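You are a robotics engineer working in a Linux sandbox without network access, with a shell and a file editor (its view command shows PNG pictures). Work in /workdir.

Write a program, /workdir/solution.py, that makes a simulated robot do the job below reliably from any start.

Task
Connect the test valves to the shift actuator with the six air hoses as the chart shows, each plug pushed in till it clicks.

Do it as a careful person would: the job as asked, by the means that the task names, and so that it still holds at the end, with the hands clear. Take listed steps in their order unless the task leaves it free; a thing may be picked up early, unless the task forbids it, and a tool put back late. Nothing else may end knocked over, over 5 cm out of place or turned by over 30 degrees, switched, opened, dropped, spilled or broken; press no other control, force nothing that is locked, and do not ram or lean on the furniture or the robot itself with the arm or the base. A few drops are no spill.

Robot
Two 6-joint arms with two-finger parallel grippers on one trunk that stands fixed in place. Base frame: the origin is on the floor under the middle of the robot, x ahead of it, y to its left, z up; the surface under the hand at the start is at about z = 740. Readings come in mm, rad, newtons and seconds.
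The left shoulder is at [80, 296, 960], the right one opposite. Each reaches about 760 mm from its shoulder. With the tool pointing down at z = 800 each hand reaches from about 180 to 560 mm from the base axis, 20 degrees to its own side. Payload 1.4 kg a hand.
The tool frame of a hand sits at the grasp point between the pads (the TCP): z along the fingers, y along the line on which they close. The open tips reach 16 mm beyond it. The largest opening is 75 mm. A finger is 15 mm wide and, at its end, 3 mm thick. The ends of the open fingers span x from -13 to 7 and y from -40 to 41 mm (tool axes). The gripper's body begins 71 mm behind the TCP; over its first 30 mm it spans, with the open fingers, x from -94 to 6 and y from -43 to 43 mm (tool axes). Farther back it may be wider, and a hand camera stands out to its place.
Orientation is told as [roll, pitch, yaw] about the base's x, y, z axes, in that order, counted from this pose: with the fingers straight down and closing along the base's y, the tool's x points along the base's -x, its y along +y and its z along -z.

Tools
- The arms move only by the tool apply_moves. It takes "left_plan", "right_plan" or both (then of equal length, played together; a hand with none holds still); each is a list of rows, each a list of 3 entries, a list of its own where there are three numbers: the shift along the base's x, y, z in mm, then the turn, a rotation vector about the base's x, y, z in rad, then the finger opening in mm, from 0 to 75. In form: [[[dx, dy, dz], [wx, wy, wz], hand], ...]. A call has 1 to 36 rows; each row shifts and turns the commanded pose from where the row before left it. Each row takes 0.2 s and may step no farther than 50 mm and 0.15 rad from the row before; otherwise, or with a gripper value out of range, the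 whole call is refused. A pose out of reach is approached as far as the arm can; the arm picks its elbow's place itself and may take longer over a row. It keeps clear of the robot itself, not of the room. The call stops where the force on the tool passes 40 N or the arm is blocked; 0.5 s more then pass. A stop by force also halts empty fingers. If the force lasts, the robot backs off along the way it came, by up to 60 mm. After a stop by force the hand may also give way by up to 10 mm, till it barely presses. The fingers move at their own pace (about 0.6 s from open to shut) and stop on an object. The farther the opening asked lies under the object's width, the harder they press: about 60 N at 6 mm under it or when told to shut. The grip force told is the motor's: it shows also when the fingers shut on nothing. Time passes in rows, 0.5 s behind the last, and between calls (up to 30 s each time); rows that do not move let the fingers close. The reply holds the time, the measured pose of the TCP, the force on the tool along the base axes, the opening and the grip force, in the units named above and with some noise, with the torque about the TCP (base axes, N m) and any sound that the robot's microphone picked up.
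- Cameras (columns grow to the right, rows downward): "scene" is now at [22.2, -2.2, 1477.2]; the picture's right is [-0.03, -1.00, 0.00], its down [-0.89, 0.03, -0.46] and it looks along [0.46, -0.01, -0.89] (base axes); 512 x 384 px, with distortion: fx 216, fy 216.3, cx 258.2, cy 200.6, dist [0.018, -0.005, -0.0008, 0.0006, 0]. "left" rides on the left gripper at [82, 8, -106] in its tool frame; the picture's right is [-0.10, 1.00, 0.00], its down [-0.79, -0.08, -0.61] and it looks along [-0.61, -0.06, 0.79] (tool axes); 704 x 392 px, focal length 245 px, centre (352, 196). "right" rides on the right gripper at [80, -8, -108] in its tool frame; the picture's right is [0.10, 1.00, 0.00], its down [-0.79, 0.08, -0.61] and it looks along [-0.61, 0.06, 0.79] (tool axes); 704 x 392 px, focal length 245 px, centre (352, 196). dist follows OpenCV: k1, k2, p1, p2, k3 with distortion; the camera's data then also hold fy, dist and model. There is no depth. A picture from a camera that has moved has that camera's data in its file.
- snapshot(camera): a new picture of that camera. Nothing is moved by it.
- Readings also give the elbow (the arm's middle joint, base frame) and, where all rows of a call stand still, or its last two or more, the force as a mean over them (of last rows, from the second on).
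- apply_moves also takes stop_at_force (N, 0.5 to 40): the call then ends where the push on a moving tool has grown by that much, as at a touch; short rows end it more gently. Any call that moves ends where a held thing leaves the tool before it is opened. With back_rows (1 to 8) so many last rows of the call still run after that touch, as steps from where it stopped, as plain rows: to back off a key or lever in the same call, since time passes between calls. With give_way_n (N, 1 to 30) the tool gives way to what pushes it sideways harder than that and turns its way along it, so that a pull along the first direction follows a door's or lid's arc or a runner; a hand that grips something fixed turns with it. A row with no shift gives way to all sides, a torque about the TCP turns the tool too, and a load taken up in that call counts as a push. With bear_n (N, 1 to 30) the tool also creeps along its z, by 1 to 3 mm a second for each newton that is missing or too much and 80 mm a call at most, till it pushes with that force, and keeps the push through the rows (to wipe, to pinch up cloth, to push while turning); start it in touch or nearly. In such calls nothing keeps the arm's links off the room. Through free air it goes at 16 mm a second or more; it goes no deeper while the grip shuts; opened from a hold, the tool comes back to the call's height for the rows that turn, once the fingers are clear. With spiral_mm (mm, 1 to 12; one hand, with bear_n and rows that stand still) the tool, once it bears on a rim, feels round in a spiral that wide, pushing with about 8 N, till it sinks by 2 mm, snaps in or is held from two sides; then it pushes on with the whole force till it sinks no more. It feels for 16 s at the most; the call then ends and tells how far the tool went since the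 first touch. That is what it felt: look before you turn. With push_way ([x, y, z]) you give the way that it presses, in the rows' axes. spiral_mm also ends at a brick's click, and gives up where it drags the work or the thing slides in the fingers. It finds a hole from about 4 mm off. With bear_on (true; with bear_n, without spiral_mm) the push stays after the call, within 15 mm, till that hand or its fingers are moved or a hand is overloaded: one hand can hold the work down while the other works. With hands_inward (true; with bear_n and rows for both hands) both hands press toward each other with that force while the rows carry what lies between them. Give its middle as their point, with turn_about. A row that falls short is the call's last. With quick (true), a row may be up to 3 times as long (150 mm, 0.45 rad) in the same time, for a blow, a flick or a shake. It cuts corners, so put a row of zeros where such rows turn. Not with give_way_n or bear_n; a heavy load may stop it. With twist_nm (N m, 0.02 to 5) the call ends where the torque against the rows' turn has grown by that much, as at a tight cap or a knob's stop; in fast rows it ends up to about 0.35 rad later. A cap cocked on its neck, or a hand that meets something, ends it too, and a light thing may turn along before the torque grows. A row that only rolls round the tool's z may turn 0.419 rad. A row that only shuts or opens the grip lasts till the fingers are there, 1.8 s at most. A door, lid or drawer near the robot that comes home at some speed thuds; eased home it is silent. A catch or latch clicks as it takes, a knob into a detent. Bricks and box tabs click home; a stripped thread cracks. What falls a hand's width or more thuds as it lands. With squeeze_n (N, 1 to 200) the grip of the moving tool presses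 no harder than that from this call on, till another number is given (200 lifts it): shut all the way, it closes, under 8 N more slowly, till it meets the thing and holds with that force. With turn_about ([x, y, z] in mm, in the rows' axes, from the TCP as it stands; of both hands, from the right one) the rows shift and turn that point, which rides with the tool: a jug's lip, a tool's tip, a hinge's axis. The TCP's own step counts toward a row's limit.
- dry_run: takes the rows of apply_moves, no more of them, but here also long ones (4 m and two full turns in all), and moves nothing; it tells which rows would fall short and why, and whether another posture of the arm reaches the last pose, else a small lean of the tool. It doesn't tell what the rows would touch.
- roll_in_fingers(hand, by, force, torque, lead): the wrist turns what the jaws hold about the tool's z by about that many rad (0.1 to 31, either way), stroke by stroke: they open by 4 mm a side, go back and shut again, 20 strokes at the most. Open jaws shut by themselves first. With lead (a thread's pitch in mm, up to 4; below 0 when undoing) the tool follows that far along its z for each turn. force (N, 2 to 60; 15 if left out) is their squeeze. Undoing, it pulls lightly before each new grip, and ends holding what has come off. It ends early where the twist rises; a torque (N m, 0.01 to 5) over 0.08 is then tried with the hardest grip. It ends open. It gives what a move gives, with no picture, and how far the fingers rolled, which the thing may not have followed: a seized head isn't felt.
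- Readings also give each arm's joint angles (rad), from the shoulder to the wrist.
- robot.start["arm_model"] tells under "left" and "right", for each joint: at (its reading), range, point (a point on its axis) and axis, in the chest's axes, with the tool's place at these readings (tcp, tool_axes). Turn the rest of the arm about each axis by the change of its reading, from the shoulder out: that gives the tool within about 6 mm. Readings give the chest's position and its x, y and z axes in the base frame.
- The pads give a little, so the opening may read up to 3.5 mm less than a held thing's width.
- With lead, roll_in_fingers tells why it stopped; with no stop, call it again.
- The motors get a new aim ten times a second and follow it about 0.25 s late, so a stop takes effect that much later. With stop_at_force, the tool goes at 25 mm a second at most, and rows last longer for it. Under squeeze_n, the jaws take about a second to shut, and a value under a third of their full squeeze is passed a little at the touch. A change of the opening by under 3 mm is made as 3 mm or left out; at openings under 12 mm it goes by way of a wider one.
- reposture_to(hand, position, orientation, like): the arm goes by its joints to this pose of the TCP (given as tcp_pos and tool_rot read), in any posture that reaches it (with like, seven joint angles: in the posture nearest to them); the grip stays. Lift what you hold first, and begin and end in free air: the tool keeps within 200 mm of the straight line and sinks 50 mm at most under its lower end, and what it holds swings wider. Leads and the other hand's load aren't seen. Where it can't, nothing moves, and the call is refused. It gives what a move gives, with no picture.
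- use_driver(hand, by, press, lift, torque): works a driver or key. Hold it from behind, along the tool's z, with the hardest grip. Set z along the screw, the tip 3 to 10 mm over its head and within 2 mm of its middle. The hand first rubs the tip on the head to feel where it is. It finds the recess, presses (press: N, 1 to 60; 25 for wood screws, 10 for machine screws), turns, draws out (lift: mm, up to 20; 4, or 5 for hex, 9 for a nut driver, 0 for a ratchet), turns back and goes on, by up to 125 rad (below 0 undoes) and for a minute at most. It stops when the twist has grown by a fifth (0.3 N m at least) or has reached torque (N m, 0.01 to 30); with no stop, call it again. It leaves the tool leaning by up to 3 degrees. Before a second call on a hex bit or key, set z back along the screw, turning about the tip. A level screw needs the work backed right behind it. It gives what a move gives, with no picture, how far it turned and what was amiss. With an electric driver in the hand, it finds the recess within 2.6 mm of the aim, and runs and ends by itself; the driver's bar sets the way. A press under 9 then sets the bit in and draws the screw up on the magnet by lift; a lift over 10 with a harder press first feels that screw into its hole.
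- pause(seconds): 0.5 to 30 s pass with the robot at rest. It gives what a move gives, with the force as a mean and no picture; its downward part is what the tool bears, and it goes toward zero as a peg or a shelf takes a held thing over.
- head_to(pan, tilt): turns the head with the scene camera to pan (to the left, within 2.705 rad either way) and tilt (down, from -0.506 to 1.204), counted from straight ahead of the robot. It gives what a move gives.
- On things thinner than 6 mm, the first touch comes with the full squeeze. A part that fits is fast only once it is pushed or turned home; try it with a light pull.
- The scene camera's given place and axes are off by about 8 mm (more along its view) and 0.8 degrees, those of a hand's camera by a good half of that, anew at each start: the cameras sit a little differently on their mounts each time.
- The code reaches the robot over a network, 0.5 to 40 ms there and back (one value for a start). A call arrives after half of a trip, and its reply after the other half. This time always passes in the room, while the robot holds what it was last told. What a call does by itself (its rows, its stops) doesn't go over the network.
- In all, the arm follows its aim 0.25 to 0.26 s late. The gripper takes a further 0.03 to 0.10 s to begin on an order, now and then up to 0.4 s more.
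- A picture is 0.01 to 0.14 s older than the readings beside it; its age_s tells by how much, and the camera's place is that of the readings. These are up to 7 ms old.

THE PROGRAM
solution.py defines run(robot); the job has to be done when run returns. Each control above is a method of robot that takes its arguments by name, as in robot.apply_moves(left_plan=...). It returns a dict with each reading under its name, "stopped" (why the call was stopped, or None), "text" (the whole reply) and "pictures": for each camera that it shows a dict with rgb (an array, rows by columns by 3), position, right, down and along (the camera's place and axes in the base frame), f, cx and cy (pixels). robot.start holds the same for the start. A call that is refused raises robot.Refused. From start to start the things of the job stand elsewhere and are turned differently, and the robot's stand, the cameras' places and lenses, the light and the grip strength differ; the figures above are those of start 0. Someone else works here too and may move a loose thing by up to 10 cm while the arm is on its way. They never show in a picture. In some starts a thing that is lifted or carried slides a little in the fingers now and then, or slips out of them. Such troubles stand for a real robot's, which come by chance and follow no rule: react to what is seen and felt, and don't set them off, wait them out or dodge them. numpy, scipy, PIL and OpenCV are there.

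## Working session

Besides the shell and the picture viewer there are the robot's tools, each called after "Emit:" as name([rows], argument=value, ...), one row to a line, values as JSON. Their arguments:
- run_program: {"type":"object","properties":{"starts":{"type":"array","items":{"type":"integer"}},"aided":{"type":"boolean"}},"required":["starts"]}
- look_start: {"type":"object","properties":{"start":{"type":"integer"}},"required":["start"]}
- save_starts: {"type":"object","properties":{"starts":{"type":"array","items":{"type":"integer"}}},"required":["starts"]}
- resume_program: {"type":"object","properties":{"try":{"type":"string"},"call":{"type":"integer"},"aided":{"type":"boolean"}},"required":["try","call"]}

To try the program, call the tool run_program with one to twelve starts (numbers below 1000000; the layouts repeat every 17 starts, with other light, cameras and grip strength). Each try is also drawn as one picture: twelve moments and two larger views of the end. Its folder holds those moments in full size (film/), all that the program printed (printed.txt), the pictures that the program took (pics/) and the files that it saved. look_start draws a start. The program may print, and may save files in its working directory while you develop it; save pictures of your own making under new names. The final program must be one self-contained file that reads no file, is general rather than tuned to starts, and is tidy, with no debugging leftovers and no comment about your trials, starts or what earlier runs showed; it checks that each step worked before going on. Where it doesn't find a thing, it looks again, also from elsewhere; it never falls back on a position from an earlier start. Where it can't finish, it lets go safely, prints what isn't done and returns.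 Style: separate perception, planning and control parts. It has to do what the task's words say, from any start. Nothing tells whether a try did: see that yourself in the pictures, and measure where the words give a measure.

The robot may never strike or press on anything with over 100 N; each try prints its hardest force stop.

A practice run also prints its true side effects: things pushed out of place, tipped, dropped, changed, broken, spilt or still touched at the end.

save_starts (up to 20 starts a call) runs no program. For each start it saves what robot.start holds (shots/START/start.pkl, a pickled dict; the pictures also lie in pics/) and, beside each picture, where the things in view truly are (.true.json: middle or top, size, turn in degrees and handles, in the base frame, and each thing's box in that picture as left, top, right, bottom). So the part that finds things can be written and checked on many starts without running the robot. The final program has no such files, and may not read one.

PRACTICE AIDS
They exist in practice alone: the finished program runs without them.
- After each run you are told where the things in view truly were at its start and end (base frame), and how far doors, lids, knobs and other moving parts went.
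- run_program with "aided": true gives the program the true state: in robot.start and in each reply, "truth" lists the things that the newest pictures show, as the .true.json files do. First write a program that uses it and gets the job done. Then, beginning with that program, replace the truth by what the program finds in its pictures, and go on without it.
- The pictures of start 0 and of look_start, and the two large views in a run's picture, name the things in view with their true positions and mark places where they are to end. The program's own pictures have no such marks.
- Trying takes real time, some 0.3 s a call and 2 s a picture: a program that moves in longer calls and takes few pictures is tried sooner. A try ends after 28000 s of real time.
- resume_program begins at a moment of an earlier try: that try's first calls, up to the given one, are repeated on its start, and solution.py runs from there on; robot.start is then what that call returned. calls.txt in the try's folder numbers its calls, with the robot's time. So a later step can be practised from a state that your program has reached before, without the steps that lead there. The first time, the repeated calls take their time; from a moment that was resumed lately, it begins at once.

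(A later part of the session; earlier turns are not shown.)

View /workdir/runs/046_start856/film.png

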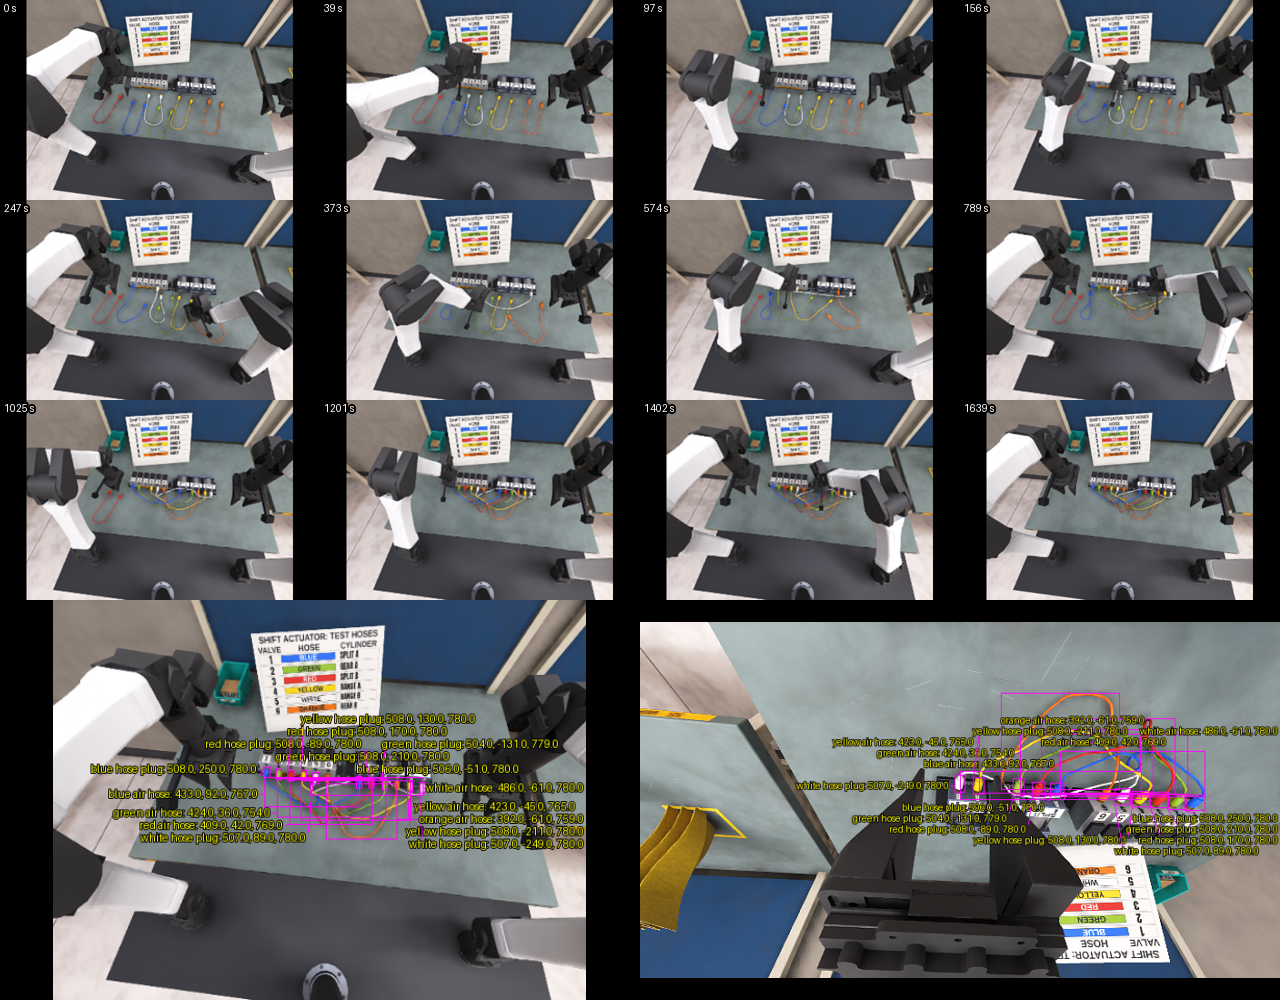

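```bash
cd /workdir && ls runs/046_start856 runs/046_start856/film && ls runs/046_start856/pics | wc -l && cat runs/046_start856/printed.txt | tail -5 && sed -n '/^# Planning/,$p' solution.py | sed -n 1,420p
```

```text
runs/046_start856:
calls.txt
film
film.png
pics
printed.txt
solution.py

runs/046_start856/film:
00_0s.png
01_39s.png
02_97s.png
03_156s.png
04_247s.png
05_373s.png
06_574s.png
07_789s.png
08_1025s.png
09_1201s.png
10_1402s.png
11_1639s.png
784
Not seen to be connected: GEAR A
# Planning
# ======================================================================================

HOSE_LENGTH = 410.0
PUSHING_PITCH = 0.55


def ramp(value, low, high):
    return min(max((value - low) / (high - low), 0.0), 1.0)


class Grasp(NamedTuple):
    """How the fingers take a plug: raised by `pitch`, and turned from its axis by `skew`, which closing takes out."""
    pitch: float
    skew: float = 0.0
    backward: bool = False

    @property
    def opening(self):
        return 25 + 16 * abs(self.skew)

    def tool(self, plug, back=0.0):
        """The tool pose on the plug, or `back` mm before it."""
        grip = tool_at((-2 - 12 * np.tan(self.pitch), 0, 12), self.pitch) @ pose(point=(0, 0, -back))
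        return plug @ pose(turn([0, 0, self.skew + np.pi * self.backward])) @ grip


PUSHING_GRASPS = [Grasp(PUSHING_PITCH, skew) for skew in (0, 0.25, -0.25)]
HOSE_GRASPS = [Grasp(0.0), Grasp(0.0, backward=True)]
CARRYING_GRASPS = [Grasp(PUSHING_PITCH), Grasp(0.3), *HOSE_GRASPS]
CARRYING_GRASPS += [Grasp(pitch, skew) for skew in (0.25, -0.25, 0.5, -0.5) for pitch in (0.3, 0.0)]
# Points in the fingers and between them; y is in halves of their outer width.
FINGER_HULL = np.array([(x, y, 16 - up) for up in range(0, 90, 6) for x in np.linspace(-13 - 0.69 * up, 7, 5)
                        for y in np.linspace(-1, 1, 5)])


def landings(clutter):
    """Offsets in a plug's frame at which shut fingers can come down past the hoses round it, the best first;
    none where open fingers have room."""
    x, y = PLUG_AROUND[..., 0], PLUG_AROUND[..., 1]

    def blocked(along, across, half_width):
        return clutter[(np.abs(x - along - 2) < 14) & (np.abs(y - across) < half_width)].mean()

    if blocked(0, 0, 19) < 0.02:
        return []
    offsets = [(along, across) for along in (0, 12, -12, 22, -22, 33, -33) for across in (0, 11, -11)]
    return sorted(offsets, key=lambda at: 300 * blocked(*at, 7) + 100 * blocked(at[0], 0, 8) + abs(at[0]) + abs(at[1]))


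def flank(clutter):
    """The side of a plug, 1 for its left or -1, against which another hose lies; 0 if there is none."""
    x, y = PLUG_AROUND[..., 0], PLUG_AROUND[..., 1]
    left, right = (clutter[(np.abs(x - 2) < 16) & (np.abs(y - 11 * side) < 5)].mean() for side in (1, -1))
    return np.sign(left - right) * (abs(left - right) > 0.08)


def overhung(clutter):
    """Whether another hose lies over a plug's stem, so that lifting the plug would scoop it up."""
    x, y = PLUG_AROUND[..., 0], PLUG_AROUND[..., 1]
    return clutter[(np.abs(x - 29) < 17) & (np.abs(y) < 6)].mean() > 0.06


class Place(NamedTuple):
    """Where a plug is, seen from above. A hose is a pair of places."""
    x: float
    y: float
    heading: float = 0.0
    seated: bool = False

    @property
    def frame(self):
        return lying_at(self, self.heading)

    def gap(self, other):
        return math.dist(self[:2], other[:2])


class Move(NamedTuple):
    hose: int
    end: int
    place: Place


# Places for laying a plug aside: close before the faces, inside the bows of fitted hoses, or behind these bows.
REAR_PLACES = [Place(-175, y) for y in range(-360, 361, 60)]
SPARE_PLACES = [Place(-58, y) for y in range(-410, 411, 20)] + REAR_PLACES


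@cache
def obstacles(grasp, place):
    """The sockets whose plugs would be in the way of fingers at this place, or None if the rig itself is."""
    x, y, z = carry(grasp.tool(place.frame), FINGER_HULL * [1, grasp.opening / 2 + 5, 1]).T
    if ((x > 0) & (np.abs(y) < 275) & (z < 72) | (x > -10) & (np.abs(y) < RIG_HALF_WIDTH) & (z < 11)).any():
        return None
    near = y[(x > SEATED_X - 18) & (np.abs(z - SOCKET_Z) < 10)]
    return {socket for socket in SOCKETS if (np.abs(near - socket) < 12).any()}


@cache
def course(hose):
    """Points on the table along which a hose lies: a bow between its plugs that takes up its length."""
    share = np.linspace(0, 1, 46)[:, None]
    weights = np.hstack([(1 - share) ** 3, 3 * share * (1 - share) ** 2, 3 * share ** 2 * (1 - share), share ** 3])
    tails = -np.array([(np.cos(end.heading), np.sin(end.heading)) for end in hose])
    roots = np.array([end[:2] for end in hose]) + 19 * tails
    inward = (roots[::-1] - roots) * 0.25 * ramp(math.dist(*roots), 100, 300)
    bows = weights @ np.array([[roots[0], *(roots + inward + bulge * tails), roots[1]] for bulge in range(20, 300, 14)])
    return bows[np.abs(np.linalg.norm(np.diff(bows, axis=1), axis=2).sum(1) - HOSE_LENGTH).argmin()]


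@cache
def covering(hose, place):
    """From 0 to 1, how likely the hose and a plug at this place lie on one another."""
    return ramp(np.linalg.norm(course(hose) - place[:2], axis=1).min(), 40, 15)


@cache
def crowding(hose, place):
    """From 0 to 1, how much a hose's plugs, and its ends that stand off their sockets, hinder fingers at this place."""
    gaps = [end.gap(place) for end in hose]
    gaps += [np.linalg.norm(part - place[:2], axis=1).min()
             for end, part in zip(hose, (course(hose)[:7], course(hose)[-7:])) if end.seated]
    return ramp(min(gaps), 38, 18)


@cache
def crossings(*pair):
    """For each crossing of two hoses, the share of the way along the one and along the other."""
    one, other = (course(hose)[::3] @ [1, 1j] for hose in pair)

    def straddled(path, points):
        return np.diff((np.diff(path).conj()[:, None] * (points - path[:-1, None])).imag > 0)

    return ((np.argwhere(straddled(one, other) & straddled(other, one).T) + 0.5) / (len(one) - 1)).tolist()


@cache
def encloses(hose, place):
    """Whether a place lies inside the bow of a fitted hose."""
    return cv2.pointPolygonTest(np.float32(course(hose)), (min(place.x, -45.0), place.y), False) > 0


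def loose_ends(hose):
    return 2 - hose[0].seated - hose[1].seated


def passes(start, place, other):
    return (start.y - other.y) * (place.y - other.y) < 0


def dragging(hose, start, place):
    """The trouble of taking a plug from `start` to `place` while this loose hose lies on its own. A free one is
    dragged along, one that is fitted behind stays, and the loose end of one that is fitted ahead is whipped round."""
    return next((2 if (end.y - start.y) * (place.y - start.y) < 0 else 8.5 for end in hose if end.seated), 6)


class Load(NamedTuple):
    """One hose lies on another, at these shares of the way along each."""
    lower: int
    upper: int
    along_lower: float
    along_upper: float

    def distance(self, move):
        return abs((self.along_lower if self.lower == move.hose else self.along_upper) - move.end)


class Layout(NamedTuple):
    """All hoses, their loads, and for each covered plug (hose, end, the hose on it, how likely that is)."""
    hoses: tuple
    covers: frozenset
    loads: frozenset

    @property
    def seats(self):
        return {end.y for hose in self.hoses for end in hose if end.seated}

    def recalling(self, earlier):
        """This layout with the loads of an earlier one that don't show now, though their hoses have not moved."""
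        still = {number for number, (now, then) in enumerate(zip(self.hoses, earlier.hoses))
                 if max(map(Place.gap, now, then)) < 6}
        shown = {load[:2] for load in self.loads}
        missing = {load for load in earlier.loads if still.issuperset(load[:2]) and load[:2] not in shown}
        return self._replace(loads=self.loads | missing)

    def ends(self, move):
        """Where the plug of a move is, where it comes to lie as its springy hose turns it, and where its mate is."""
        start, mate, place = self.hoses[move.hose][move.end], self.hoses[move.hose][1 - move.end], move.place
        heading = math.copysign(0.3 * round(3 * ramp(abs(place.y - mate.y), 70, 330)), place.y - mate.y)
        return start, place if place.seated else Place(place.x, place.y, heading), mate

    def _others(self, move):
        return [(number, hose) for number, hose in enumerate(self.hoses) if number != move.hose]

    def hindrance(self, move, place, mate):
        """How hard it is to get the fingers round the plug of a move at this place."""
        return sum(crowding(hose, place) for _, hose in self._others(move)) + ramp(place.gap(mate), 45, 25)

    def _own_loads(self, move):
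        """The loads on and of the hose of a move, from its plug on."""
        return sorted((load for load in self.loads if move.hose in load[:2]), key=lambda load: load.distance(move))

    def _drag(self, move, start, place, mate):
        """How much a move drags or lassoes the loose hoses that cross its own, and how it hooks round fitted ones."""
        drag, hooks, travel = 0.0, 0.0, start.gap(place)
        for rank, load in enumerate(self._own_loads(move)):
            upper, weight = self.hoses[load.upper], 1 - load.distance(move)
            if load.upper == move.hose:
                drag += 0.1 * loose_ends(self.hoses[load.lower]) * ramp(travel, 50, 250)
                continue
            drag += 2 * ramp(weight, 0.2, 0.5) * (not place.seated) + 3 * passes(start, place, mate)
            if loose_ends(upper):
                drag += dragging(upper, start, place) * ramp(weight * (travel + 40), 20, 110)
                drag += 8 * (rank == 0 and any(passes(start, place, end) for end in upper if not end.seated))
            else:
                hooked = encloses(upper, start) != encloses(upper, place)
                hooks += 0.06 * weight + hooked * (0.1 + 0.8 * ramp(place.gap(mate), 260, 340))
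        return drag, hooks

    def _trouble(self, move):
        start, place, mate = self.ends(move)
        span, (trouble, snags) = place.gap(mate), self._drag(move, start, place, mate)
        snags += self.hindrance(move, start, mate) + sum(cover[3] for cover in self.covers if cover[:2] == move[:2])
        trouble += 3.3 * snags / (1 + 0.5 * snags)
        if not place.seated:
            trouble += 1 + 3 * self.hindrance(move, place, mate)
            trouble += sum(covering(hose, place) for _, hose in self._others(move))
            trouble += 10 * ramp(span, 330, 380) + 10 * ramp(start.gap(place), 45, 25)
            trouble += ramp(place.x, -60, -170) * (0.3 + 3 * ramp(abs(place.y - mate.y), 220, 100))
        if passes(start, place, mate):
            trouble += 0.4 if mate.seated else 3
        if not mate.seated:
            trouble += ramp(span, 120, 400) + ramp(span, 60, 30)
        return trouble

    def after(self, move):
        """The trouble that a move makes, and the layout that follows. The hose is lifted up to the first one that
        lies on it, comes to lie on the others, and turns or draws its other plug along."""
        number, (start, place, mate) = move.hose, self.ends(move)
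        side = math.copysign(1, mate.y - place.y)
        if not mate.seated and place.gap(mate) > 370:
            mate = Place(-100, place.y + 355 * side, 1.3 * side)
        elif not mate.seated and place.gap(mate) > 220:
            mate = Place(mate.x, mate.y, 0.8 * side)
        hose = (mate, place) if move.end else (place, mate)
        covers = {cover for cover in self.covers if cover[2] != number and cover[:2] != move[:2]}
        loads = set(self.loads)
        if start.gap(place) > 120:
            loads.difference_update(takewhile(lambda load: load.upper == number, self._own_loads(move)))
        for other, ends in self._others(move):
            lasting = sum(load[:2] in ((number, other), (other, number)) for load in loads)
            spots = sorted(crossings(hose, ends), reverse=not move.end)
            loads.update(Load(other, number, below, above) for above, below in spots[lasting:])
            covers.update((other, end, number, covering(hose, plug))
                          for end, plug in enumerate(ends) if not plug.seated and covering(hose, plug))
        hoses = self.hoses[:number] + (hose,) + self.hoses[number + 1:]
        loads = frozenset(load for load in loads if loose_ends(hoses[load.lower]))
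        return self._trouble(move), Layout(hoses, frozenset(covers), loads)


@dataclass
class Step:
    """One plug is taken up and brought to `target`: into a socket, or else to a better place on the table.
    Should it not get there, it is laid down at `refuge`. Where there is a `hold`, the plug is drawn along
    by its hose, and that point of the hose is what goes to `target`."""
    sighting: Sighting
    hand: str
    grasp: Grasp
    target: np.ndarray
    refuge: np.ndarray | None = None
    socket: float | None = None
    over_mate: bool = False
    misses: int = 0
    hold: np.ndarray | None = None


class Reach:
    """Tells which hand can make a move, and how."""

    def __init__(self, arms):
        self.arms, self.failures = arms, Counter()

    @cache
    def _gets_to(self, hand, grasp, place):
        return all(self.arms[hand].reaches(grasp.tool(place.frame, back)) for back in (0, 55))

    def takes(self, hand, grasp, place, seats):
        blocking = obstacles(grasp, place)
        return blocking is not None and blocking.isdisjoint(seats) and self._gets_to(hand, grasp, place)

    @cache
    def roll(self, hand, socket):
        """How far this hand has to lean over to push a plug into the socket, or None if it can't."""
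        rolls = (-SIDE[hand] * roll for roll in (0.0, 0.15, 0.3))
        return next((roll for roll in rolls
                     if self.arms[hand].reaches(Grasp(PUSHING_PITCH).tool(seated_at(socket, roll)), 0.95)), None)

    def _ways(self, hand, start, place, seats):
        """The grasps with which this hand can make a move, the usual ones first, and how awkward each is."""
        if not place.seated:
            for grasp in CARRYING_GRASPS:
                if self.takes(hand, grasp, start, seats) and self.takes(hand, grasp._replace(skew=0.0), place, seats):
                    yield abs(grasp.skew), grasp
        elif (roll := self.roll(hand, place.y)) is not None:
            for grasp in PUSHING_GRASPS:
                if self.takes(hand, grasp, start, seats):
                    yield 2 * abs(grasp.skew) + 1.5 * abs(roll) + 0.6 * self.failures[hand, place.y], grasp

    def way(self, start, place, seats):
        """How awkward a move is for the better hand, that hand, and its grasp, which is None if neither can do it."""
        ways = []
        for hand in HANDS:
            cost, grasp = next(self._ways(hand, start, place, seats), (20.0, None))
            ways.append((cost + 0.002 * max(0, -SIDE[hand] * start.y, -SIDE[hand] * place.y), hand, grasp))
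        return min(ways)

    def pull(self, sighting, holds, place, mate, seats):
        """How awkward it is to draw a plug toward a place by the first of these holds that serves, and that step."""
        points, way = sighting.trail.points @ [1, 1j], complex(*place[:2]) - complex(*sighting.plug[:2, 3])
        for awkwardness, at in holds:
            here, along = points[at], points[at - 6] - points[at + 6]
            there = complex(*place[:2]) + (at + 18) * way / abs(way)
            hold, swing = Place(here.real, here.imag, np.angle(along)), np.clip(np.angle(-way / along), -1, 1)
            for share, turning in product((1, 0.75, 0.5), (swing, 0)):
                end = here + share * (there - here)
                goal = Place(end.real, end.imag, hold.heading + turning)
                if mate.seated and goal.gap(mate) > HOSE_LENGTH - at - 10:
                    continue
                for hand, grasp in product(HANDS[::1 if hold.y > 0 else -1], HOSE_GRASPS):
                    if self.takes(hand, grasp, hold, seats) and self.takes(hand, grasp, goal, seats):
                        return awkwardness + 1 - share, Step(sighting, hand, grasp, goal.frame, hold=hold.frame)
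        return None


class Planner:
    """Finds an order in which upper hoses go first and no fitted hose comes to cover a loose plug,
    with few plugs laid aside on the way."""

    ROUNDS = 600

    def __init__(self, chart, arms):
        self.chart, self.reach, self.chance = chart, Reach(arms), random.Random(0)
        self.plan, self.move, self.misses, self.laid = [], None, Counter(), Counter()
        self.layout, self.stuck, self.pulls, self.tried_holds = None, {}, {}, []

    def _effort(self, layout, move):
        start, place, mate = layout.ends(move)
        if start.seated:
            return np.inf
        if (start, move.place) in self.pulls:
            return 0.5 + self.pulls[start, move.place][0]
        again = 0 if place.seated else 0.7 * self.laid[move[:2]]
        again += self.misses[move[:2]] * min(layout.hindrance(move, start, mate), 2)
        return again + self.stuck.get(start, 0) + self.reach.way(start, place, layout.seats)[0]

    def _cost(self, layout, plan, limit, known):
        """The trouble that a whole plan makes; counting ends once it passes `limit`."""
        cost = 0.4 * (self.misses[plan[0][:2]] > 0)
        for move in plan:
            if (layout, move) not in known:
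                trouble, result = layout.after(move)
                known[layout, move] = trouble + self._effort(layout, move), result
            trouble, layout = known[layout, move]
            cost += trouble
            if cost > limit:
                break
        return cost

    def _varied(self, plan):
        """The plan with one move put elsewhere, a plug laid aside more, less or differently, or two ends swapped."""
        plan, choose, kind = list(plan), self.chance.choice, self.chance.random()
        index = choose(range(len(plan)))
        move = plan[index]
        if kind < 0.35:
            plan.insert(choose(range(len(plan))), plan.pop(index))
        elif kind < 0.45:
            own = [other for other in plan if other.hose == move.hose]
            plan = [other for other in plan if other.hose != move.hose]
            if kind < 0.4 and len({other.end for other in own}) == 2:
                own = [other._replace(end=1 - other.end) for other in own if other.place.seated]
                self.chance.shuffle(own)
            index = choose((index, choose(range(len(plan) + 1))))
            plan[index:index] = own
        elif move.place.seated:
            plan.insert(choose(range(index + 1)), move._replace(place=choose(SPARE_PLACES)))
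        else:
            plan[index:index + 1] = [move._replace(place=choose(SPARE_PLACES))] * (kind < 0.8)
        return plan

    def _improved(self, layout, plan, known):
        """The cheapest plan that is met with while this one is varied, at first freely, then more and more strictly."""
        best = cost, plan = self._cost(layout, plan, np.inf, known), plan
        for slack in np.geomspace(0.8, 0.05, self.ROUNDS * len(plan)):
            trial, limit = self._varied(plan), cost + slack * self.chance.expovariate(1)
            if (trial_cost := self._cost(layout, trial, limit, known)) < limit:
                cost, plan = trial_cost, trial
                best = min(best, (cost, plan))
        return best

    def _survey(self, loose, seated):
        """The layout, the sighting for each loose (hose, end), and the moves that bring these straight to sockets."""
        hoses, sightings, moves, colours = [], {}, [], list(self.chart)
        for number, (colour, sockets) in enumerate(self.chart.items()):
            own = sorted((sighting for sighting in loose if sighting.colour == colour), key=lambda s: -s.plug[1, 3])
            free = [y for y in sockets if y not in seated]
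            if len(own) == 1:
                free.sort(key=lambda y: abs(y - own[0].plug[1, 3]))
            places = {y: Place(SEATED_X, y, 0, True) for y in sockets}
            for y, sighting in zip(free, own):
                moves.append(Move(number, sockets.index(y), places[y]))
                sightings[moves[-1][:2]] = sighting
                places[y] = Place(*sighting.plug[:2, 3].round().tolist(), round(heading_of(sighting.plug), 2))
            places.update({y: Place(-250, places[sum(sockets) - y].y + math.copysign(80, y)) for y in free[len(own):]})
            hoses.append(tuple(places.values()))
        covers = {(*end, colours.index(sighting.cover), 1.0) for end, sighting in sightings.items() if sighting.cover}
        return Layout(tuple(hoses), frozenset(covers), frozenset(self._loads(sightings))), sightings, moves

    def _loads(self, sightings):
        def along(hose, point):
```

```bash
cd /workdir && sed -n '/^# Planning/,$p' solution.py | sed -n 420,1150p | head -c 29000
```

```text
        def along(hose, point):
            gaps = {end: np.linalg.norm(sighting.trail.points - point, axis=1)
                    for (number, end), sighting in sightings.items() if number == hose}
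            shares = [(gap.argmin(), abs(end - gap.argmin() / HOSE_LENGTH))
                      for end, gap in gaps.items() if gap.min() < 10]
            return min(shares, default=(0, 0.5))[1]

        for (lower, end), sighting in sightings.items():
            for at, colour in sighting.trail.loads:
                if at < HOSE_LENGTH / (1.9 if (lower, 1 - end) in sightings else 1):
                    upper = list(self.chart).index(colour)
                    yield Load(lower, upper, abs(end - at / HOSE_LENGTH), along(upper, sighting.trail.points[int(at)]))

    def _holds(self, layout, trail):
        """How awkward it is to take a hose at the points of its trail, and these points. The first ones lie behind
        the bows of the fitted hoses, have room for the fingers, have not been tried yet and are near to the plug."""
        def awkwardness(at):
            spot = Place(*(trail.points[at].round() + [12, 0]))
            enclosed = any(encloses(hose, spot) for hose in layout.hoses if not loose_ends(hose))
            tries = sum(math.dist(trail.points[at], hold[:2, 3]) < 20 for hold in self.tried_holds)
            return 3 * (enclosed + ramp(trail.room[at], 18, 4) + tries) + at / 300

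        return sorted((awkwardness(at), at) for at in range(20, min(len(trail.room) - 6, 260), 8) if trail.room[at])

    def _find_stuck(self, layout, sightings):
        """Notes the plugs that are hidden, boxed in or missed again and again, and how they can be drawn out."""
        self.stuck, self.pulls = {}, {}
        for (number, end), sighting in sightings.items():
            start, mate, misses = layout.hoses[number][end], layout.hoses[number][1 - end], self.misses[number, end]
            boxed = not any(self.reach.takes(*way, start, layout.seats) for way in product(HANDS, CARRYING_GRASPS))
            if boxed or not sighting.score or misses % 3 == 2:
                self.stuck[start], holds = 10 + 4 * misses, self._holds(layout, sighting.trail)
                self.pulls.update({(start, place): pull for place in REAR_PLACES if 60 < start.gap(place) < 300
                                   and (pull := self.reach.pull(sighting, holds, place, mate, layout.seats))})

    def _refuge(self, layout, move, hand):
        """The best place near its socket for a plug that doesn't go in."""
        fitted = layout.after(move)[1]
        spares = sorted((move._replace(place=place) for place in SPARE_PLACES),
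                        key=lambda spare: fitted.after(spare)[0] + abs(spare.place.y - move.place.y) / 60)
        places = (fitted.ends(spare)[1] for spare in spares)
        return next((place.frame for place in places
                     if self.reach.takes(hand, Grasp(PUSHING_PITCH), place, layout.seats)), None)

    def _step(self, layout, move, sighting):
        start, place, mate = layout.ends(move)
        _, hand, grasp = self.reach.way(start, place, layout.seats)
        if (start, move.place) in self.pulls:
            return self.pulls[start, move.place][1]
        if not (grasp and sighting.score):
            return None
        step = Step(sighting, hand, grasp, place.frame,
                    over_mate=passes(start, place, mate), misses=self.misses[move[:2]])
        if place.seated:
            step.socket, step.refuge = place.y, self._refuge(layout, move, hand)
            step.target = seated_at(place.y, self.reach.roll(hand, place.y))
        return step

    def _finishing(self, sighting):
        """The step that pushes home a plug which stands in its socket."""
        socket, self.move = sighting.socket, None
        hand = min(HANDS, key=lambda hand: (self.reach.roll(hand, socket) is None, -SIDE[hand] * socket))
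        seat = seated_at(socket, self.reach.roll(hand, socket) or 0)
        return Step(sighting, hand, Grasp(PUSHING_PITCH), seat, socket=socket)

    def next_step(self, loose, seated):
        """The first step of the best plan for these plugs that are not home yet, or None if there is none."""
        for sighting in loose:
            if sighting.socket is not None:
                return self._finishing(sighting)
        layout, sightings, direct = self._survey(loose, seated)
        if not direct:
            return None
        self.layout = layout = layout.recalling(self.layout or layout)
        self._find_stuck(layout, sightings)
        direct.sort(key=lambda move: abs(move.place.y - layout.hoses[move.hose][move.end].y))
        kept = [move if move[:2] in sightings else move._replace(end=1 - move.end) for move in self.plan]
        fits = {move.place for move in kept if move.place.seated} == {move.place for move in direct}
        drafts, known = [kept, direct] if fits else [direct] * 3, {}
        _, self.plan = min(self._improved(layout, plan, known) for plan in drafts)
        for self.move in self.plan:
            if step := self._step(layout, self.move, sightings[self.move[:2]]):
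                return step
        return None

    def record(self, step, taken, done):
        """Notes whether the plug of the last step was taken, and whether it got where it should."""
        if step.hold is not None:
            self.tried_holds.append(step.hold)
        if self.move:
            self.misses[self.move[:2]] = 0 if taken else self.misses[self.move[:2]] + 1
            self.laid[self.move[:2]] += done
        if done:
            self.plan = [move for move in self.plan
                         if move is not self.move and not (move.place.seated and move.place.y == step.socket)]
        elif taken:
            self.reach.failures[step.hand, step.socket] += 1

# ======================================================================================
# Control
# ======================================================================================

class Linkage:
    """Forward and inverse kinematics of one arm."""

    JOINTS = [0, 1, 3, 4, 5, 6]

    def __init__(self, model, chest):
        self.rest, self.limits, points, axes = (np.array(model[key], float)[self.JOINTS]
                                                for key in ("at", "range", "point", "axis"))
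        self.twists = np.zeros((len(self.JOINTS), 4, 4))
        for twist, point, axis in zip(self.twists, carry(chest, points), axes):
            twist[:3, :3] = np.cross(np.eye(3), chest[:3, :3] @ unit(axis))
            twist[:3, 3] = -twist[:3, :3] @ point
        self.tool = chest @ pose(Rotation.from_matrix(np.array(model["tool_axes"]).T).as_matrix(), model["tcp"])

    def _links(self, joints):
        """How each link has moved from where it is at the resting readings."""
        angles = (joints - self.rest)[:, None, None]
        turns = np.eye(4) + np.sin(angles) * self.twists + (1 - np.cos(angles)) * self.twists @ self.twists
        return np.array(list(accumulate(turns, np.matmul)))

    def forward(self, joints):
        return self._links(joints)[-1] @ self.tool

    def jacobian(self, joints):
        links = self._links(joints)
        twists = links @ self.twists @ np.linalg.inv(links)
        return np.hstack([(twists @ links[-1] @ self.tool)[:, :3, 3], twists[:, [2, 0, 1], [1, 2, 0]]]).T

    def solve(self, tool, start):
        """The joints near `start` that give this tool pose, or None."""
        joints, weights = np.array(start, float), np.repeat([0.004, 1.0], 3)
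        for _ in range(40):
            error = step_between(self.forward(joints), tool) * weights
            if np.abs(error).max() < 2e-5:
                return joints
            slopes = self.jacobian(joints) * weights[:, None]
            change = np.linalg.solve(slopes.T @ slopes + 1e-5 * np.eye(6), slopes.T @ error)
            joints += change / max(1.0, np.abs(change).max() / 0.35)
        return None

    def room(self, joints):
        """How far the joints are from the nearest end of their ranges."""
        return np.min([joints - self.limits[:, 0], self.limits[:, 1] - joints])

    def within(self, joints):
        return np.clip(joints, self.limits[:, 0] + 0.06, self.limits[:, 1] - 0.06)


class Calibration:
    """Learns from fixes on the socket faces where a hand's camera truly is at given joint readings."""

    SPREAD = np.r_[[0.035] * 6, 15, 15, 3, 0.03, [1.0] * 3, [0.008] * 3]
    SCATTER = np.diag(np.repeat([0.8, 0.003], 3) ** 2)

    def __init__(self, linkage, rig, mount):
        self.linkage, self.rough_rig, self.rough_mount = linkage, rig, mount
        self.views, self.rest = [], np.zeros(6)
        self._use(np.zeros(16))

    def _use(self, values):
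        self.values, self.offsets = values, values[:6]
        self.base = inverse(nudged(self.rough_rig, np.r_[values[6:9], 0, 0, values[9]]))
        self.mount = nudged(self.rough_mount, values[10:])

    def _modelled(self, joints):
        return self.base @ self.linkage.forward(joints + self.offsets)

    def tool(self, joints):
        return nudged(self._modelled(joints), self.rest)

    def joints_for(self, tool, near):
        joints = self.linkage.solve(inverse(self.base) @ nudged(tool, -self.rest), near + self.offsets)
        return None if joints is None else joints - self.offsets

    def learn(self, joints, fix):
        """Refits the model, with this fix in the place of older ones from nearly the same posture."""
        scatter = np.linalg.inv(fix.information + np.diag(np.repeat([30.0, 0.2], 3) ** -2)) + self.SCATTER
        self.views = [view for view in self.views if np.abs(view[0] - joints).max() > 0.15][-15:]
        self.views.append((joints, fix.camera, np.linalg.cholesky(np.linalg.inv(scatter)).T))

        def misfit(values):
            self._use(values)
            return np.concatenate([weight @ step_between(self._modelled(at) @ self.mount, camera)
                                   for at, camera, weight in self.views])

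        self._use(robust_fit(misfit, self.values, self.SPREAD, 3.0, np.zeros(16), 4)[0])

    def follow(self, joints, fix):
        """Takes up what the model leaves over at this posture."""
        self.rest = step_between(self._modelled(joints), fix.camera @ inverse(self.mount))


class Halted(Exception):
    """A move was stopped before its end or could not be planned."""


class Arm:
    """One arm with its gripper and camera. Tool poses are true ones, in the rig's frame once that is known."""

    STIFFNESS = np.array([80, 80, 80, 10, 10, 10]) * 1e3
    FRICTION = np.array([7, 21, 14, 16, 10.5, 8.5]) * 1e-3

    def __init__(self, robot, hand, tracker):
        start = robot.start
        self.robot, self.hand, self.tracker = robot, hand, tracker
        self.linkage = Linkage(start["arm_model"][hand], pose(np.array(start["chest axes"]).T, start["chest position"]))
        self.refer_to(np.eye(4))
        self.aim = self._read(start)
        self.opening, self.leaning, self.clicks, self.fix = 75.0, np.zeros(6), 0, None

    def refer_to(self, rig):
        self.calibration = Calibration(self.linkage, rig, nominal_mount(self.hand))

    @property
    def tool(self):
        return self.calibration.tool(self.joints)

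    def _read(self, reply):
        axes = Rotation.from_euler("xyz", reply[self.hand + "_tool_rot"]).as_matrix() @ TOOL_DOWN
        reading = pose(axes, reply[self.hand + "_tcp_pos"])
        joints = np.array(reply[self.hand + "_joint angles"])[Linkage.JOINTS]
        exact = self.linkage.solve(reading, joints)
        self.joints = joints if exact is None else exact
        self.width = reply[self.hand + "_gripper_width"]
        self.force = np.array(reply[self.hand + "_ft_force"])
        return reading

    def _send(self, aims):
        """Leads the commanded pose through these poses, one row each."""
        rows = []
        for aim in aims:
            step = step_between(self.aim, aim)
            count = int(max(np.linalg.norm(step[:3]) / 49, np.linalg.norm(step[3:]) / 0.148)) + 1
            rows += [[(step[:3] / count).tolist(), (step[3:] / count).tolist(), float(self.opening)]] * count
            self.aim = aim
        for first in range(0, len(rows), 36):
            try:
                reply = self.robot.apply_moves(**{self.hand + "_plan": rows[first:first + 36]})
            except self.robot.Refused as refusal:
                raise Halted(str(refusal)) from refusal
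            reading = self._read(reply)
            self.clicks += "snap" in reply["text"]
            if reply["stopped"]:
                self.aim, self.leaning = reading, np.zeros(6)
                raise Halted(reply["stopped"])

    def reaches(self, tool, bend=0.6):
        """Whether the arm gets to this pose with room in its joints, its elbow bent this much,
        and the hand and its camera clear of the robot's body."""
        point, camera = carry(inverse(self.calibration.base) @ tool, [(0, 0, 0), self.calibration.mount[:3, 3]])
        if point[0] < 240 or camera[0] < 200 and camera[2] < 877:
            return False
        joints = self.calibration.joints_for(tool, self.linkage.rest)
        return joints is not None and self.linkage.room(joints) > 0.08 and joints[2] > bend

    def _joints_for(self, tool):
        joints = self.calibration.joints_for(tool, self.joints)
        if joints is None:
            raise Halted("a pose is out of reach")
        return self.linkage.within(joints)

    def _aim_at(self, joints, before):
        """The joint aims that bring the joints from `before` to these readings against their friction."""
        self.leaning = np.clip(self.leaning + (joints - before) / 0.0015, -1, 1)
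        return joints + self.leaning * self.FRICTION

    def _travel(self, way, free):
        """Leads the joints through these readings. After a free move, the commanded pose is reckoned anew
        from where they came to rest, which takes up any load."""
        way = np.array([self.joints, *way])
        aims = [self._aim_at(joints, before) for before, joints in zip(way, way[1:])]
        self._send([self.linkage.forward(aim) for aim in aims + aims[-1:]])
        if free:
            lag = aims[-1] - self.joints
            steady = (self.leaning * np.diff(way[-6:], axis=0) > 0).all(0)
            lag += 0.6 * steady * (self.leaning * self.FRICTION - lag)
            lag = np.clip(lag, -1.2 * self.FRICTION, 1.2 * self.FRICTION)
            self.leaning = np.clip(lag / self.FRICTION, -1, 1)
            self.aim = self.linkage.forward(self.joints + lag)

    def move(self, *tools, pace=40.0, free=True):
        """Goes straight from pose to pose, `pace` mm a row, easing out. `free` tells that nothing is to be touched."""
        way, start = [self.joints], self.tool
        for tool in tools:
            step = step_between(start, tool)
            length = max(np.linalg.norm(step[:3]), 300 * np.linalg.norm(step[3:]), 0.1)
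            left, stride = [0.0], 1.5 if tool is tools[-1] else pace
            while left[0] + stride < length:
                left, stride = [left[0] + stride, *left], min(2.4 * stride, pace)
            for distance in left:
                joints = self.calibration.joints_for(nudged(start, (1 - distance / length) * step), way[-1])
                if joints is not None:
                    way.append(self.linkage.within(joints))
            start = tool
        if joints is None:
            raise Halted("a pose is out of reach")
        self._travel(way[1:], free)

    def approach(self, tool, direction):
        """Comes to a pose by a short run-up in which every joint moves, so that its friction is known."""
        goal = self._joints_for(tool)
        run = goal - self._joints_for(shifted(tool, *(-6 * direction)))
        run = np.copysign(np.maximum(np.abs(run), 0.5 * self.FRICTION), run)
        self._travel([goal - share * run for share in (1, 1, 0.7, 0.45, 0.25, 0.1, 0)], True)

    def press(self, tool, at, forces):
        """Aims so far beyond this pose that the point `at` pushes along x with one force after the other."""
        joints = self._joints_for(tool)
        wrench = np.r_[1, 0, 0, np.cross(at - tool[:3, 3], [1, 0, 0])]
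        give = self.linkage.jacobian(joints + self.calibration.offsets).T @ wrench / self.STIFFNESS
        aim = self._aim_at(joints, self.joints)
        self._send([self.linkage.forward(self.linkage.within(aim + force * give)) for force in forces])

    def grip(self, opening):
        self.opening = opening
        self._send([self.aim] * 3)

    def look(self, learn=True, fix=True):
        """Takes a picture, and sets the arm's own pose right by the socket faces where they show."""
        reply = self.robot.snapshot(camera=self.hand)
        picture, calibration = Picture(reply["pictures"][self.hand]), self.calibration
        expected = self.tool @ calibration.mount
        self.fix = fix = self.tracker.locate(picture, expected, len(calibration.views) >= 3) if fix else None
        if fix:
            if learn:
                calibration.learn(self.joints, fix)
            calibration.follow(self.joints, fix)
        return PlugSight(picture, self.tool @ calibration.mount)


class Hand(Arm):
    """An arm that handles plugs. `held` is the pose of the plug in its fingers, in the tool frame."""

    # Lookouts of the left hand, as point and pitch.
    REAR, HIGH, NEAR = ((-250, 240, 270), 0.0), ((-210, 270, 265), 0.15), ((-130, 160, 225), 0.05)
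    ASIDE, LOW, CLOSE = ((-170, 450, 245), 0.1), ((-150, 160, 150), 0.45), ((-115, 205, 130), 0.42)
    # For each try at a socket: how far beside and above the hole the tip is aimed, and the least tilt that is believed.
    TRIES = (((0, 0), 0.1), ((0, 0.6), 0.08), ((0, -1.0), 0.05),
             ((1.1, 0.5), 0.05), ((-1.1, 0.5), 0.0), ((0, 1.8), 0.0))

    def __init__(self, robot, hand, tracker):
        super().__init__(robot, hand, tracker)
        self.colour, self.held, self.gripped = None, None, None
        self.tilts, self.least_tilt = [], 0.0

    @property
    def plug(self):
        return self.tool @ self.held

    def go_to(self, point, pitch, yaw=0.0):
        """Goes to a pose that is given as for the left hand."""
        tool = tool_at(np.multiply(point, (1, SIDE[self.hand], 1)), pitch, yaw * SIDE[self.hand])
        if apart(self.tool, tool) > 25:
            self.move(tool, pace=48)

    def calibrate(self):
        """Looks at the socket faces from several sides to learn where the hand truly is,
        and at the fingers, also with the bare table behind them, to learn how its camera sits."""
        pictures = []
        for view in (((-115, 190, 190), 0.15), ((-65, 250, 130), 0.6, -0.3), ((-65, 120, 120), 0.6, 0.1),
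                     self.LOW, ((-90, 200, 150), 0.4, -0.2)):
            self.go_to(*view)
            pictures.append(self.look().picture)
            if len(self.calibration.views) >= 3:
                break
        self.go_to(*self.REAR)
        mount = find_mount(self.hand, [*pictures, self.look(fix=False).picture])
        if mount is not None:
            self.calibration.rough_mount = mount
        self.look()
        if len(self.calibration.views) < 2:
            raise Halted("the sockets don't show")

    def _find_again(self, sighting, grasp, misses):
        """The plug as seen from close above it, and the clutter round it."""
        above = grasp._replace(pitch=min(grasp.pitch, 0.25)).tool(sighting.plug)
        views = (shifted(above, y=SIDE[self.hand] * aside, z=77) for aside in (0, 40, 80))
        self.move(next(filter(self.reaches, views), grasp.tool(sighting.plug, 55)), pace=48)
        sight = self.look()
        if sighting.socket is None:
            seen = sight.find_lying(sighting.colour, sighting.plug[:3, 3])
        else:
            seen = filter(None, [sight.in_socket(sighting.colour, sighting.socket)])
        nearest = min(seen, key=lambda other: apart(other.plug, sighting.plug), default=None)
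        if nearest is None or apart(nearest.plug, sighting.plug) > 25:
            if misses < 2:
                raise Halted("the plug is no longer where it was")
            nearest = sighting
        clutter = sight.clutter(sighting.colour, nearest.plug) & (sighting.socket is None)
        return nearest, clutter

    def _aim_at_plug(self, sighting, grasp):
        """The plug as seen from right before the fingers, which tells its height beside them best."""
        if sighting.cover or not grasp.pitch:
            return sighting.plug
        sight = self.look(fix=self.fix is not None)
        score, plug, _ = sight.close_up(sighting.colour, sighting.plug, (8, 9), (0.1, 4, 4))
        return shifted(sighting.plug, *step_between(sighting.plug, plug)[:3]) if score > 0.45 else sighting.plug

    def _part_hoses(self, plug, grasp, along, across):
        """Brings the shut fingers down off the plug's middle, then over its axis, and parts the hoses by opening."""
        opening, self.opening = self.opening, 0
        landing, over = (plug @ pose(point=(along, y, 0)) for y in (across, 0))
        self.move(grasp.tool(landing, 60), pace=20)
        self.move(grasp.tool(landing, 19), *[grasp.tool(over, 19)] * bool(across), pace=10)
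        self.grip(opening)

    def _descend(self, plug, grasp, along):
        """Takes the open fingers down `along` mm ahead of their place on the plug, and slides them there."""
        grip, landing = grasp.tool(plug), plug @ pose(point=(along, 0, 0))
        self.move(grasp.tool(landing, 14), grasp.tool(landing), *[grip] * bool(along), pace=8)
        if self.tool[2, 3] > grip[2, 3] + 1.5 or apart(self.tool, grip) > 4:
            self.move(grip, free=False)
        if self.tool[2, 3] > grip[2, 3] + 5:
            raise Halted("something is in the fingers' way")

    def _poise(self, sighting, grasp, misses):
        """Brings the open fingers right before a plug. Returns its pose, how far ahead of their place on it
        they have to come down, the side against which another hose lies, and whether one lies over its front."""
        sighting, clutter = self._find_again(sighting, grasp, misses)
        along = 0
        if offsets := landings(clutter):
            along, across = offsets[misses % len(offsets)]
            self._part_hoses(sighting.plug, grasp, along, across)
        else:
            self.move(grasp.tool(sighting.plug, 55), grasp.tool(sighting.plug, 26), pace=20)
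        side = 0 if sighting.cover else flank(clutter)
        return self._aim_at_plug(sighting, grasp), along, side, along < 0 or overhung(clutter)

    def _draw_aside(self, plug, grasp, along, across):
        """Nips the plug above a hose that lies against it, and moves it off that hose. Returns its new pose."""
        moved = plug @ pose(point=(0, across, 0))
        self._descend(shifted(plug, z=3), grasp, along)
        self.grip(12)
        self.move(grasp.tool(shifted(moved, z=3)), pace=6)
        self.grip(grasp.opening)
        self.move(grasp.tool(moved, 45), pace=15)
        return moved

    def pick(self, sighting, grasp, misses):
        """Takes a plug, and slides it out from under a hose that lies over its front.
        After misses the fingers come down at other places in turn."""
        self.opening = grasp.opening
        plug, along, side, under = self._poise(sighting, grasp, misses)
        if side:
            moved = self._draw_aside(plug, grasp, along, -11 * side)
            plug, along, _, under = self._poise(replace(sighting, plug=moved), grasp, misses)
        self._descend(plug, grasp, along)
        self.grip(0)
        if not 13 < self.width < 16.5:
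            raise Halted("the fingers did not close on the plug alone")
        self.colour, self.tilts, self.least_tilt = sighting.colour, [], self.TRIES[0][1]
        self.held = self.gripped = self._centred(inverse(self.tool) @ plug)
        if under:
            self.move(self._holding(self.plug @ pose(point=(-25, 0, 3))), pace=12, free=False)

    def pull(self, colour, grasp, hold, target):
        """Takes a hose where it lies bare, with the fingertips on the table, and draws it to `target`."""
        self.opening = grasp.opening
        self.move(grasp.tool(hold, 120), grasp.tool(hold, 55), pace=48)
        hold = self.look().hose_at(colour, hold)
        if hold is None:
            raise Halted("the hose is no longer where it was")
        self.move(grasp.tool(hold, 15), grasp.tool(hold, -5), pace=10, free=False)
        self.grip(0)
        if not 0.5 < self.width < 9:
            raise Halted("the fingers did not close on the hose")
        self.move(grasp.tool(hold, 15), grasp.tool(target, 15), grasp.tool(target, 2), pace=15, free=False)
        self.let_go()

    @staticmethod
    def _centred(held):
        """The pose that closed fingers give a plug: midway between them and square to their faces."""
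        axis = unit(held[:3, 0] * [1, 0, 1])
        across = np.array([0, np.sign(held[1, 1]), 0])
        return pose(np.array([axis, across, np.cross(axis, across)]).T, held[:3, 3] * [1, 0, 1])

    def _watch(self, learn=True):
        """Looks how the plug sits in the fingers and returns where its tip is. A tilt is believed
        if the last pictures agree on it."""
        sight, expected, spread = self.look(learn), self.tool @ self.gripped, (2, 4, 0.8)
        self.tilts.append(sight.close_up(self.colour, expected, (6, 16), spread, np.arange(-0.16, 0.41, 0.08))[2])
        tilt = np.median(self.tilts[-5:])
        score, plug, _ = sight.close_up(self.colour, expected, (6, 16), spread, [tilt * (abs(tilt) > self.least_tilt)])
        if self.width < 13 or score < 0.4:
            raise Halted("the plug has slipped in the fingers")
        self.held = inverse(self.tool) @ plug
        return carry(plug, [PLUG_TIP, 0, 0])

    def _depth(self, seat, learn=False):
        """How deep the stem seems to be in the socket."""
        tip = self._watch(learn)
        return tip[0] if math.dist(tip[1:], seat[1:3, 3]) < 4 else min(tip[0], 0)

    def _holding(self, plug):
        """The tool pose that gives the held plug this pose, rolled as the fingers have it."""
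        axis = self.held[:3, 0]
        across = unit([0, np.sign(self.held[1, 1]), 0] - axis * axis[1] * np.sign(self.held[1, 1]))
        return plug @ inverse(pose(np.array([axis, across, np.cross(axis, across)]).T, self.held[:3, 3]))

    def _carry(self, end, over_mate=False):
        """Brings the plug to a pose from above. It goes low, so that its hose lifts no other one,
        but high over the other end of its own hose, which else would loop."""
        start, height = self.plug, 170 if over_mate else 66
        step = step_between(start, end)
        way = [nudged(start, share * step) for share in (0, 0.45, 0.9)]
        for plug, z in zip(way, (height, height, min(height, 110))):
            plug[:3, 3] = min(plug[0, 3], -65), plug[1, 3], z
        self.move(*map(self._holding, [*way, end]), pace=28)
        if apart(self.plug, end) > 55:
            raise Halted("the hose is caught and would tear")

    def lay_down(self, spot, over_mate=False):
        self._carry(shifted(spot, z=12), over_mate)
        self.move(self._holding(shifted(spot, z=2)), pace=8, free=False)
        self.let_go()

    def let_go(self):
        """Opens just enough to clear the plug, and wider on the way up, lest it stay wedged across the fingers."""
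        self.held, back = None, -10 if self.tool[0, 3] > -100 else 0
        self.grip(28)
        self.move(shifted(self.tool, x=back, z=25), pace=25)
        self.opening = 45
        self.move(shifted(self.tool, x=back, z=35), pace=25)

    def give_up(self, refuge):
        """Frees the hand. A plug that is still held outside a socket is laid down: at `refuge`, if that is near."""
        with suppress(Halted):
            if self.held is not None and self.width > 10 and not self.clicks and self.plug[0, 3] < -PLUG_TIP:
                x, y = self.plug[:2, 3]
                near = refuge is not None and apart(self.plug, refuge) < 170
                return self.lay_down(refuge if near else lying_at((min(x, -58), y), heading_of(self.plug)))
        with suppress(Halted):
            self.let_go()

    def bring_before(self, seat, over_mate):
        self._carry(shifted(seat, x=-STEM - 16, z=8), over_mate)

    def _enter(self, seat, offset):
        """Leads the tip along the camera's line of sight to the hole, where an error in depth does no harm,
        and pushes lightly. Returns how deep the stem seems to be in."""
        touching = shifted(seat, -STEM, *offset)
        hole = carry(touching, [PLUG_TIP, 0, 0])
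        sight = unit(hole - (self._holding(touching) @ self.calibration.mount)[:3, 3])
        for _ in range(3):
            self.approach(self._holding(shifted(touching, *(-4.5 * sight))), sight)
            miss = np.cross(hole - self._watch(), sight)
            if np.linalg.norm(miss) < 1.3 and abs(self.plug[2, 0]
```

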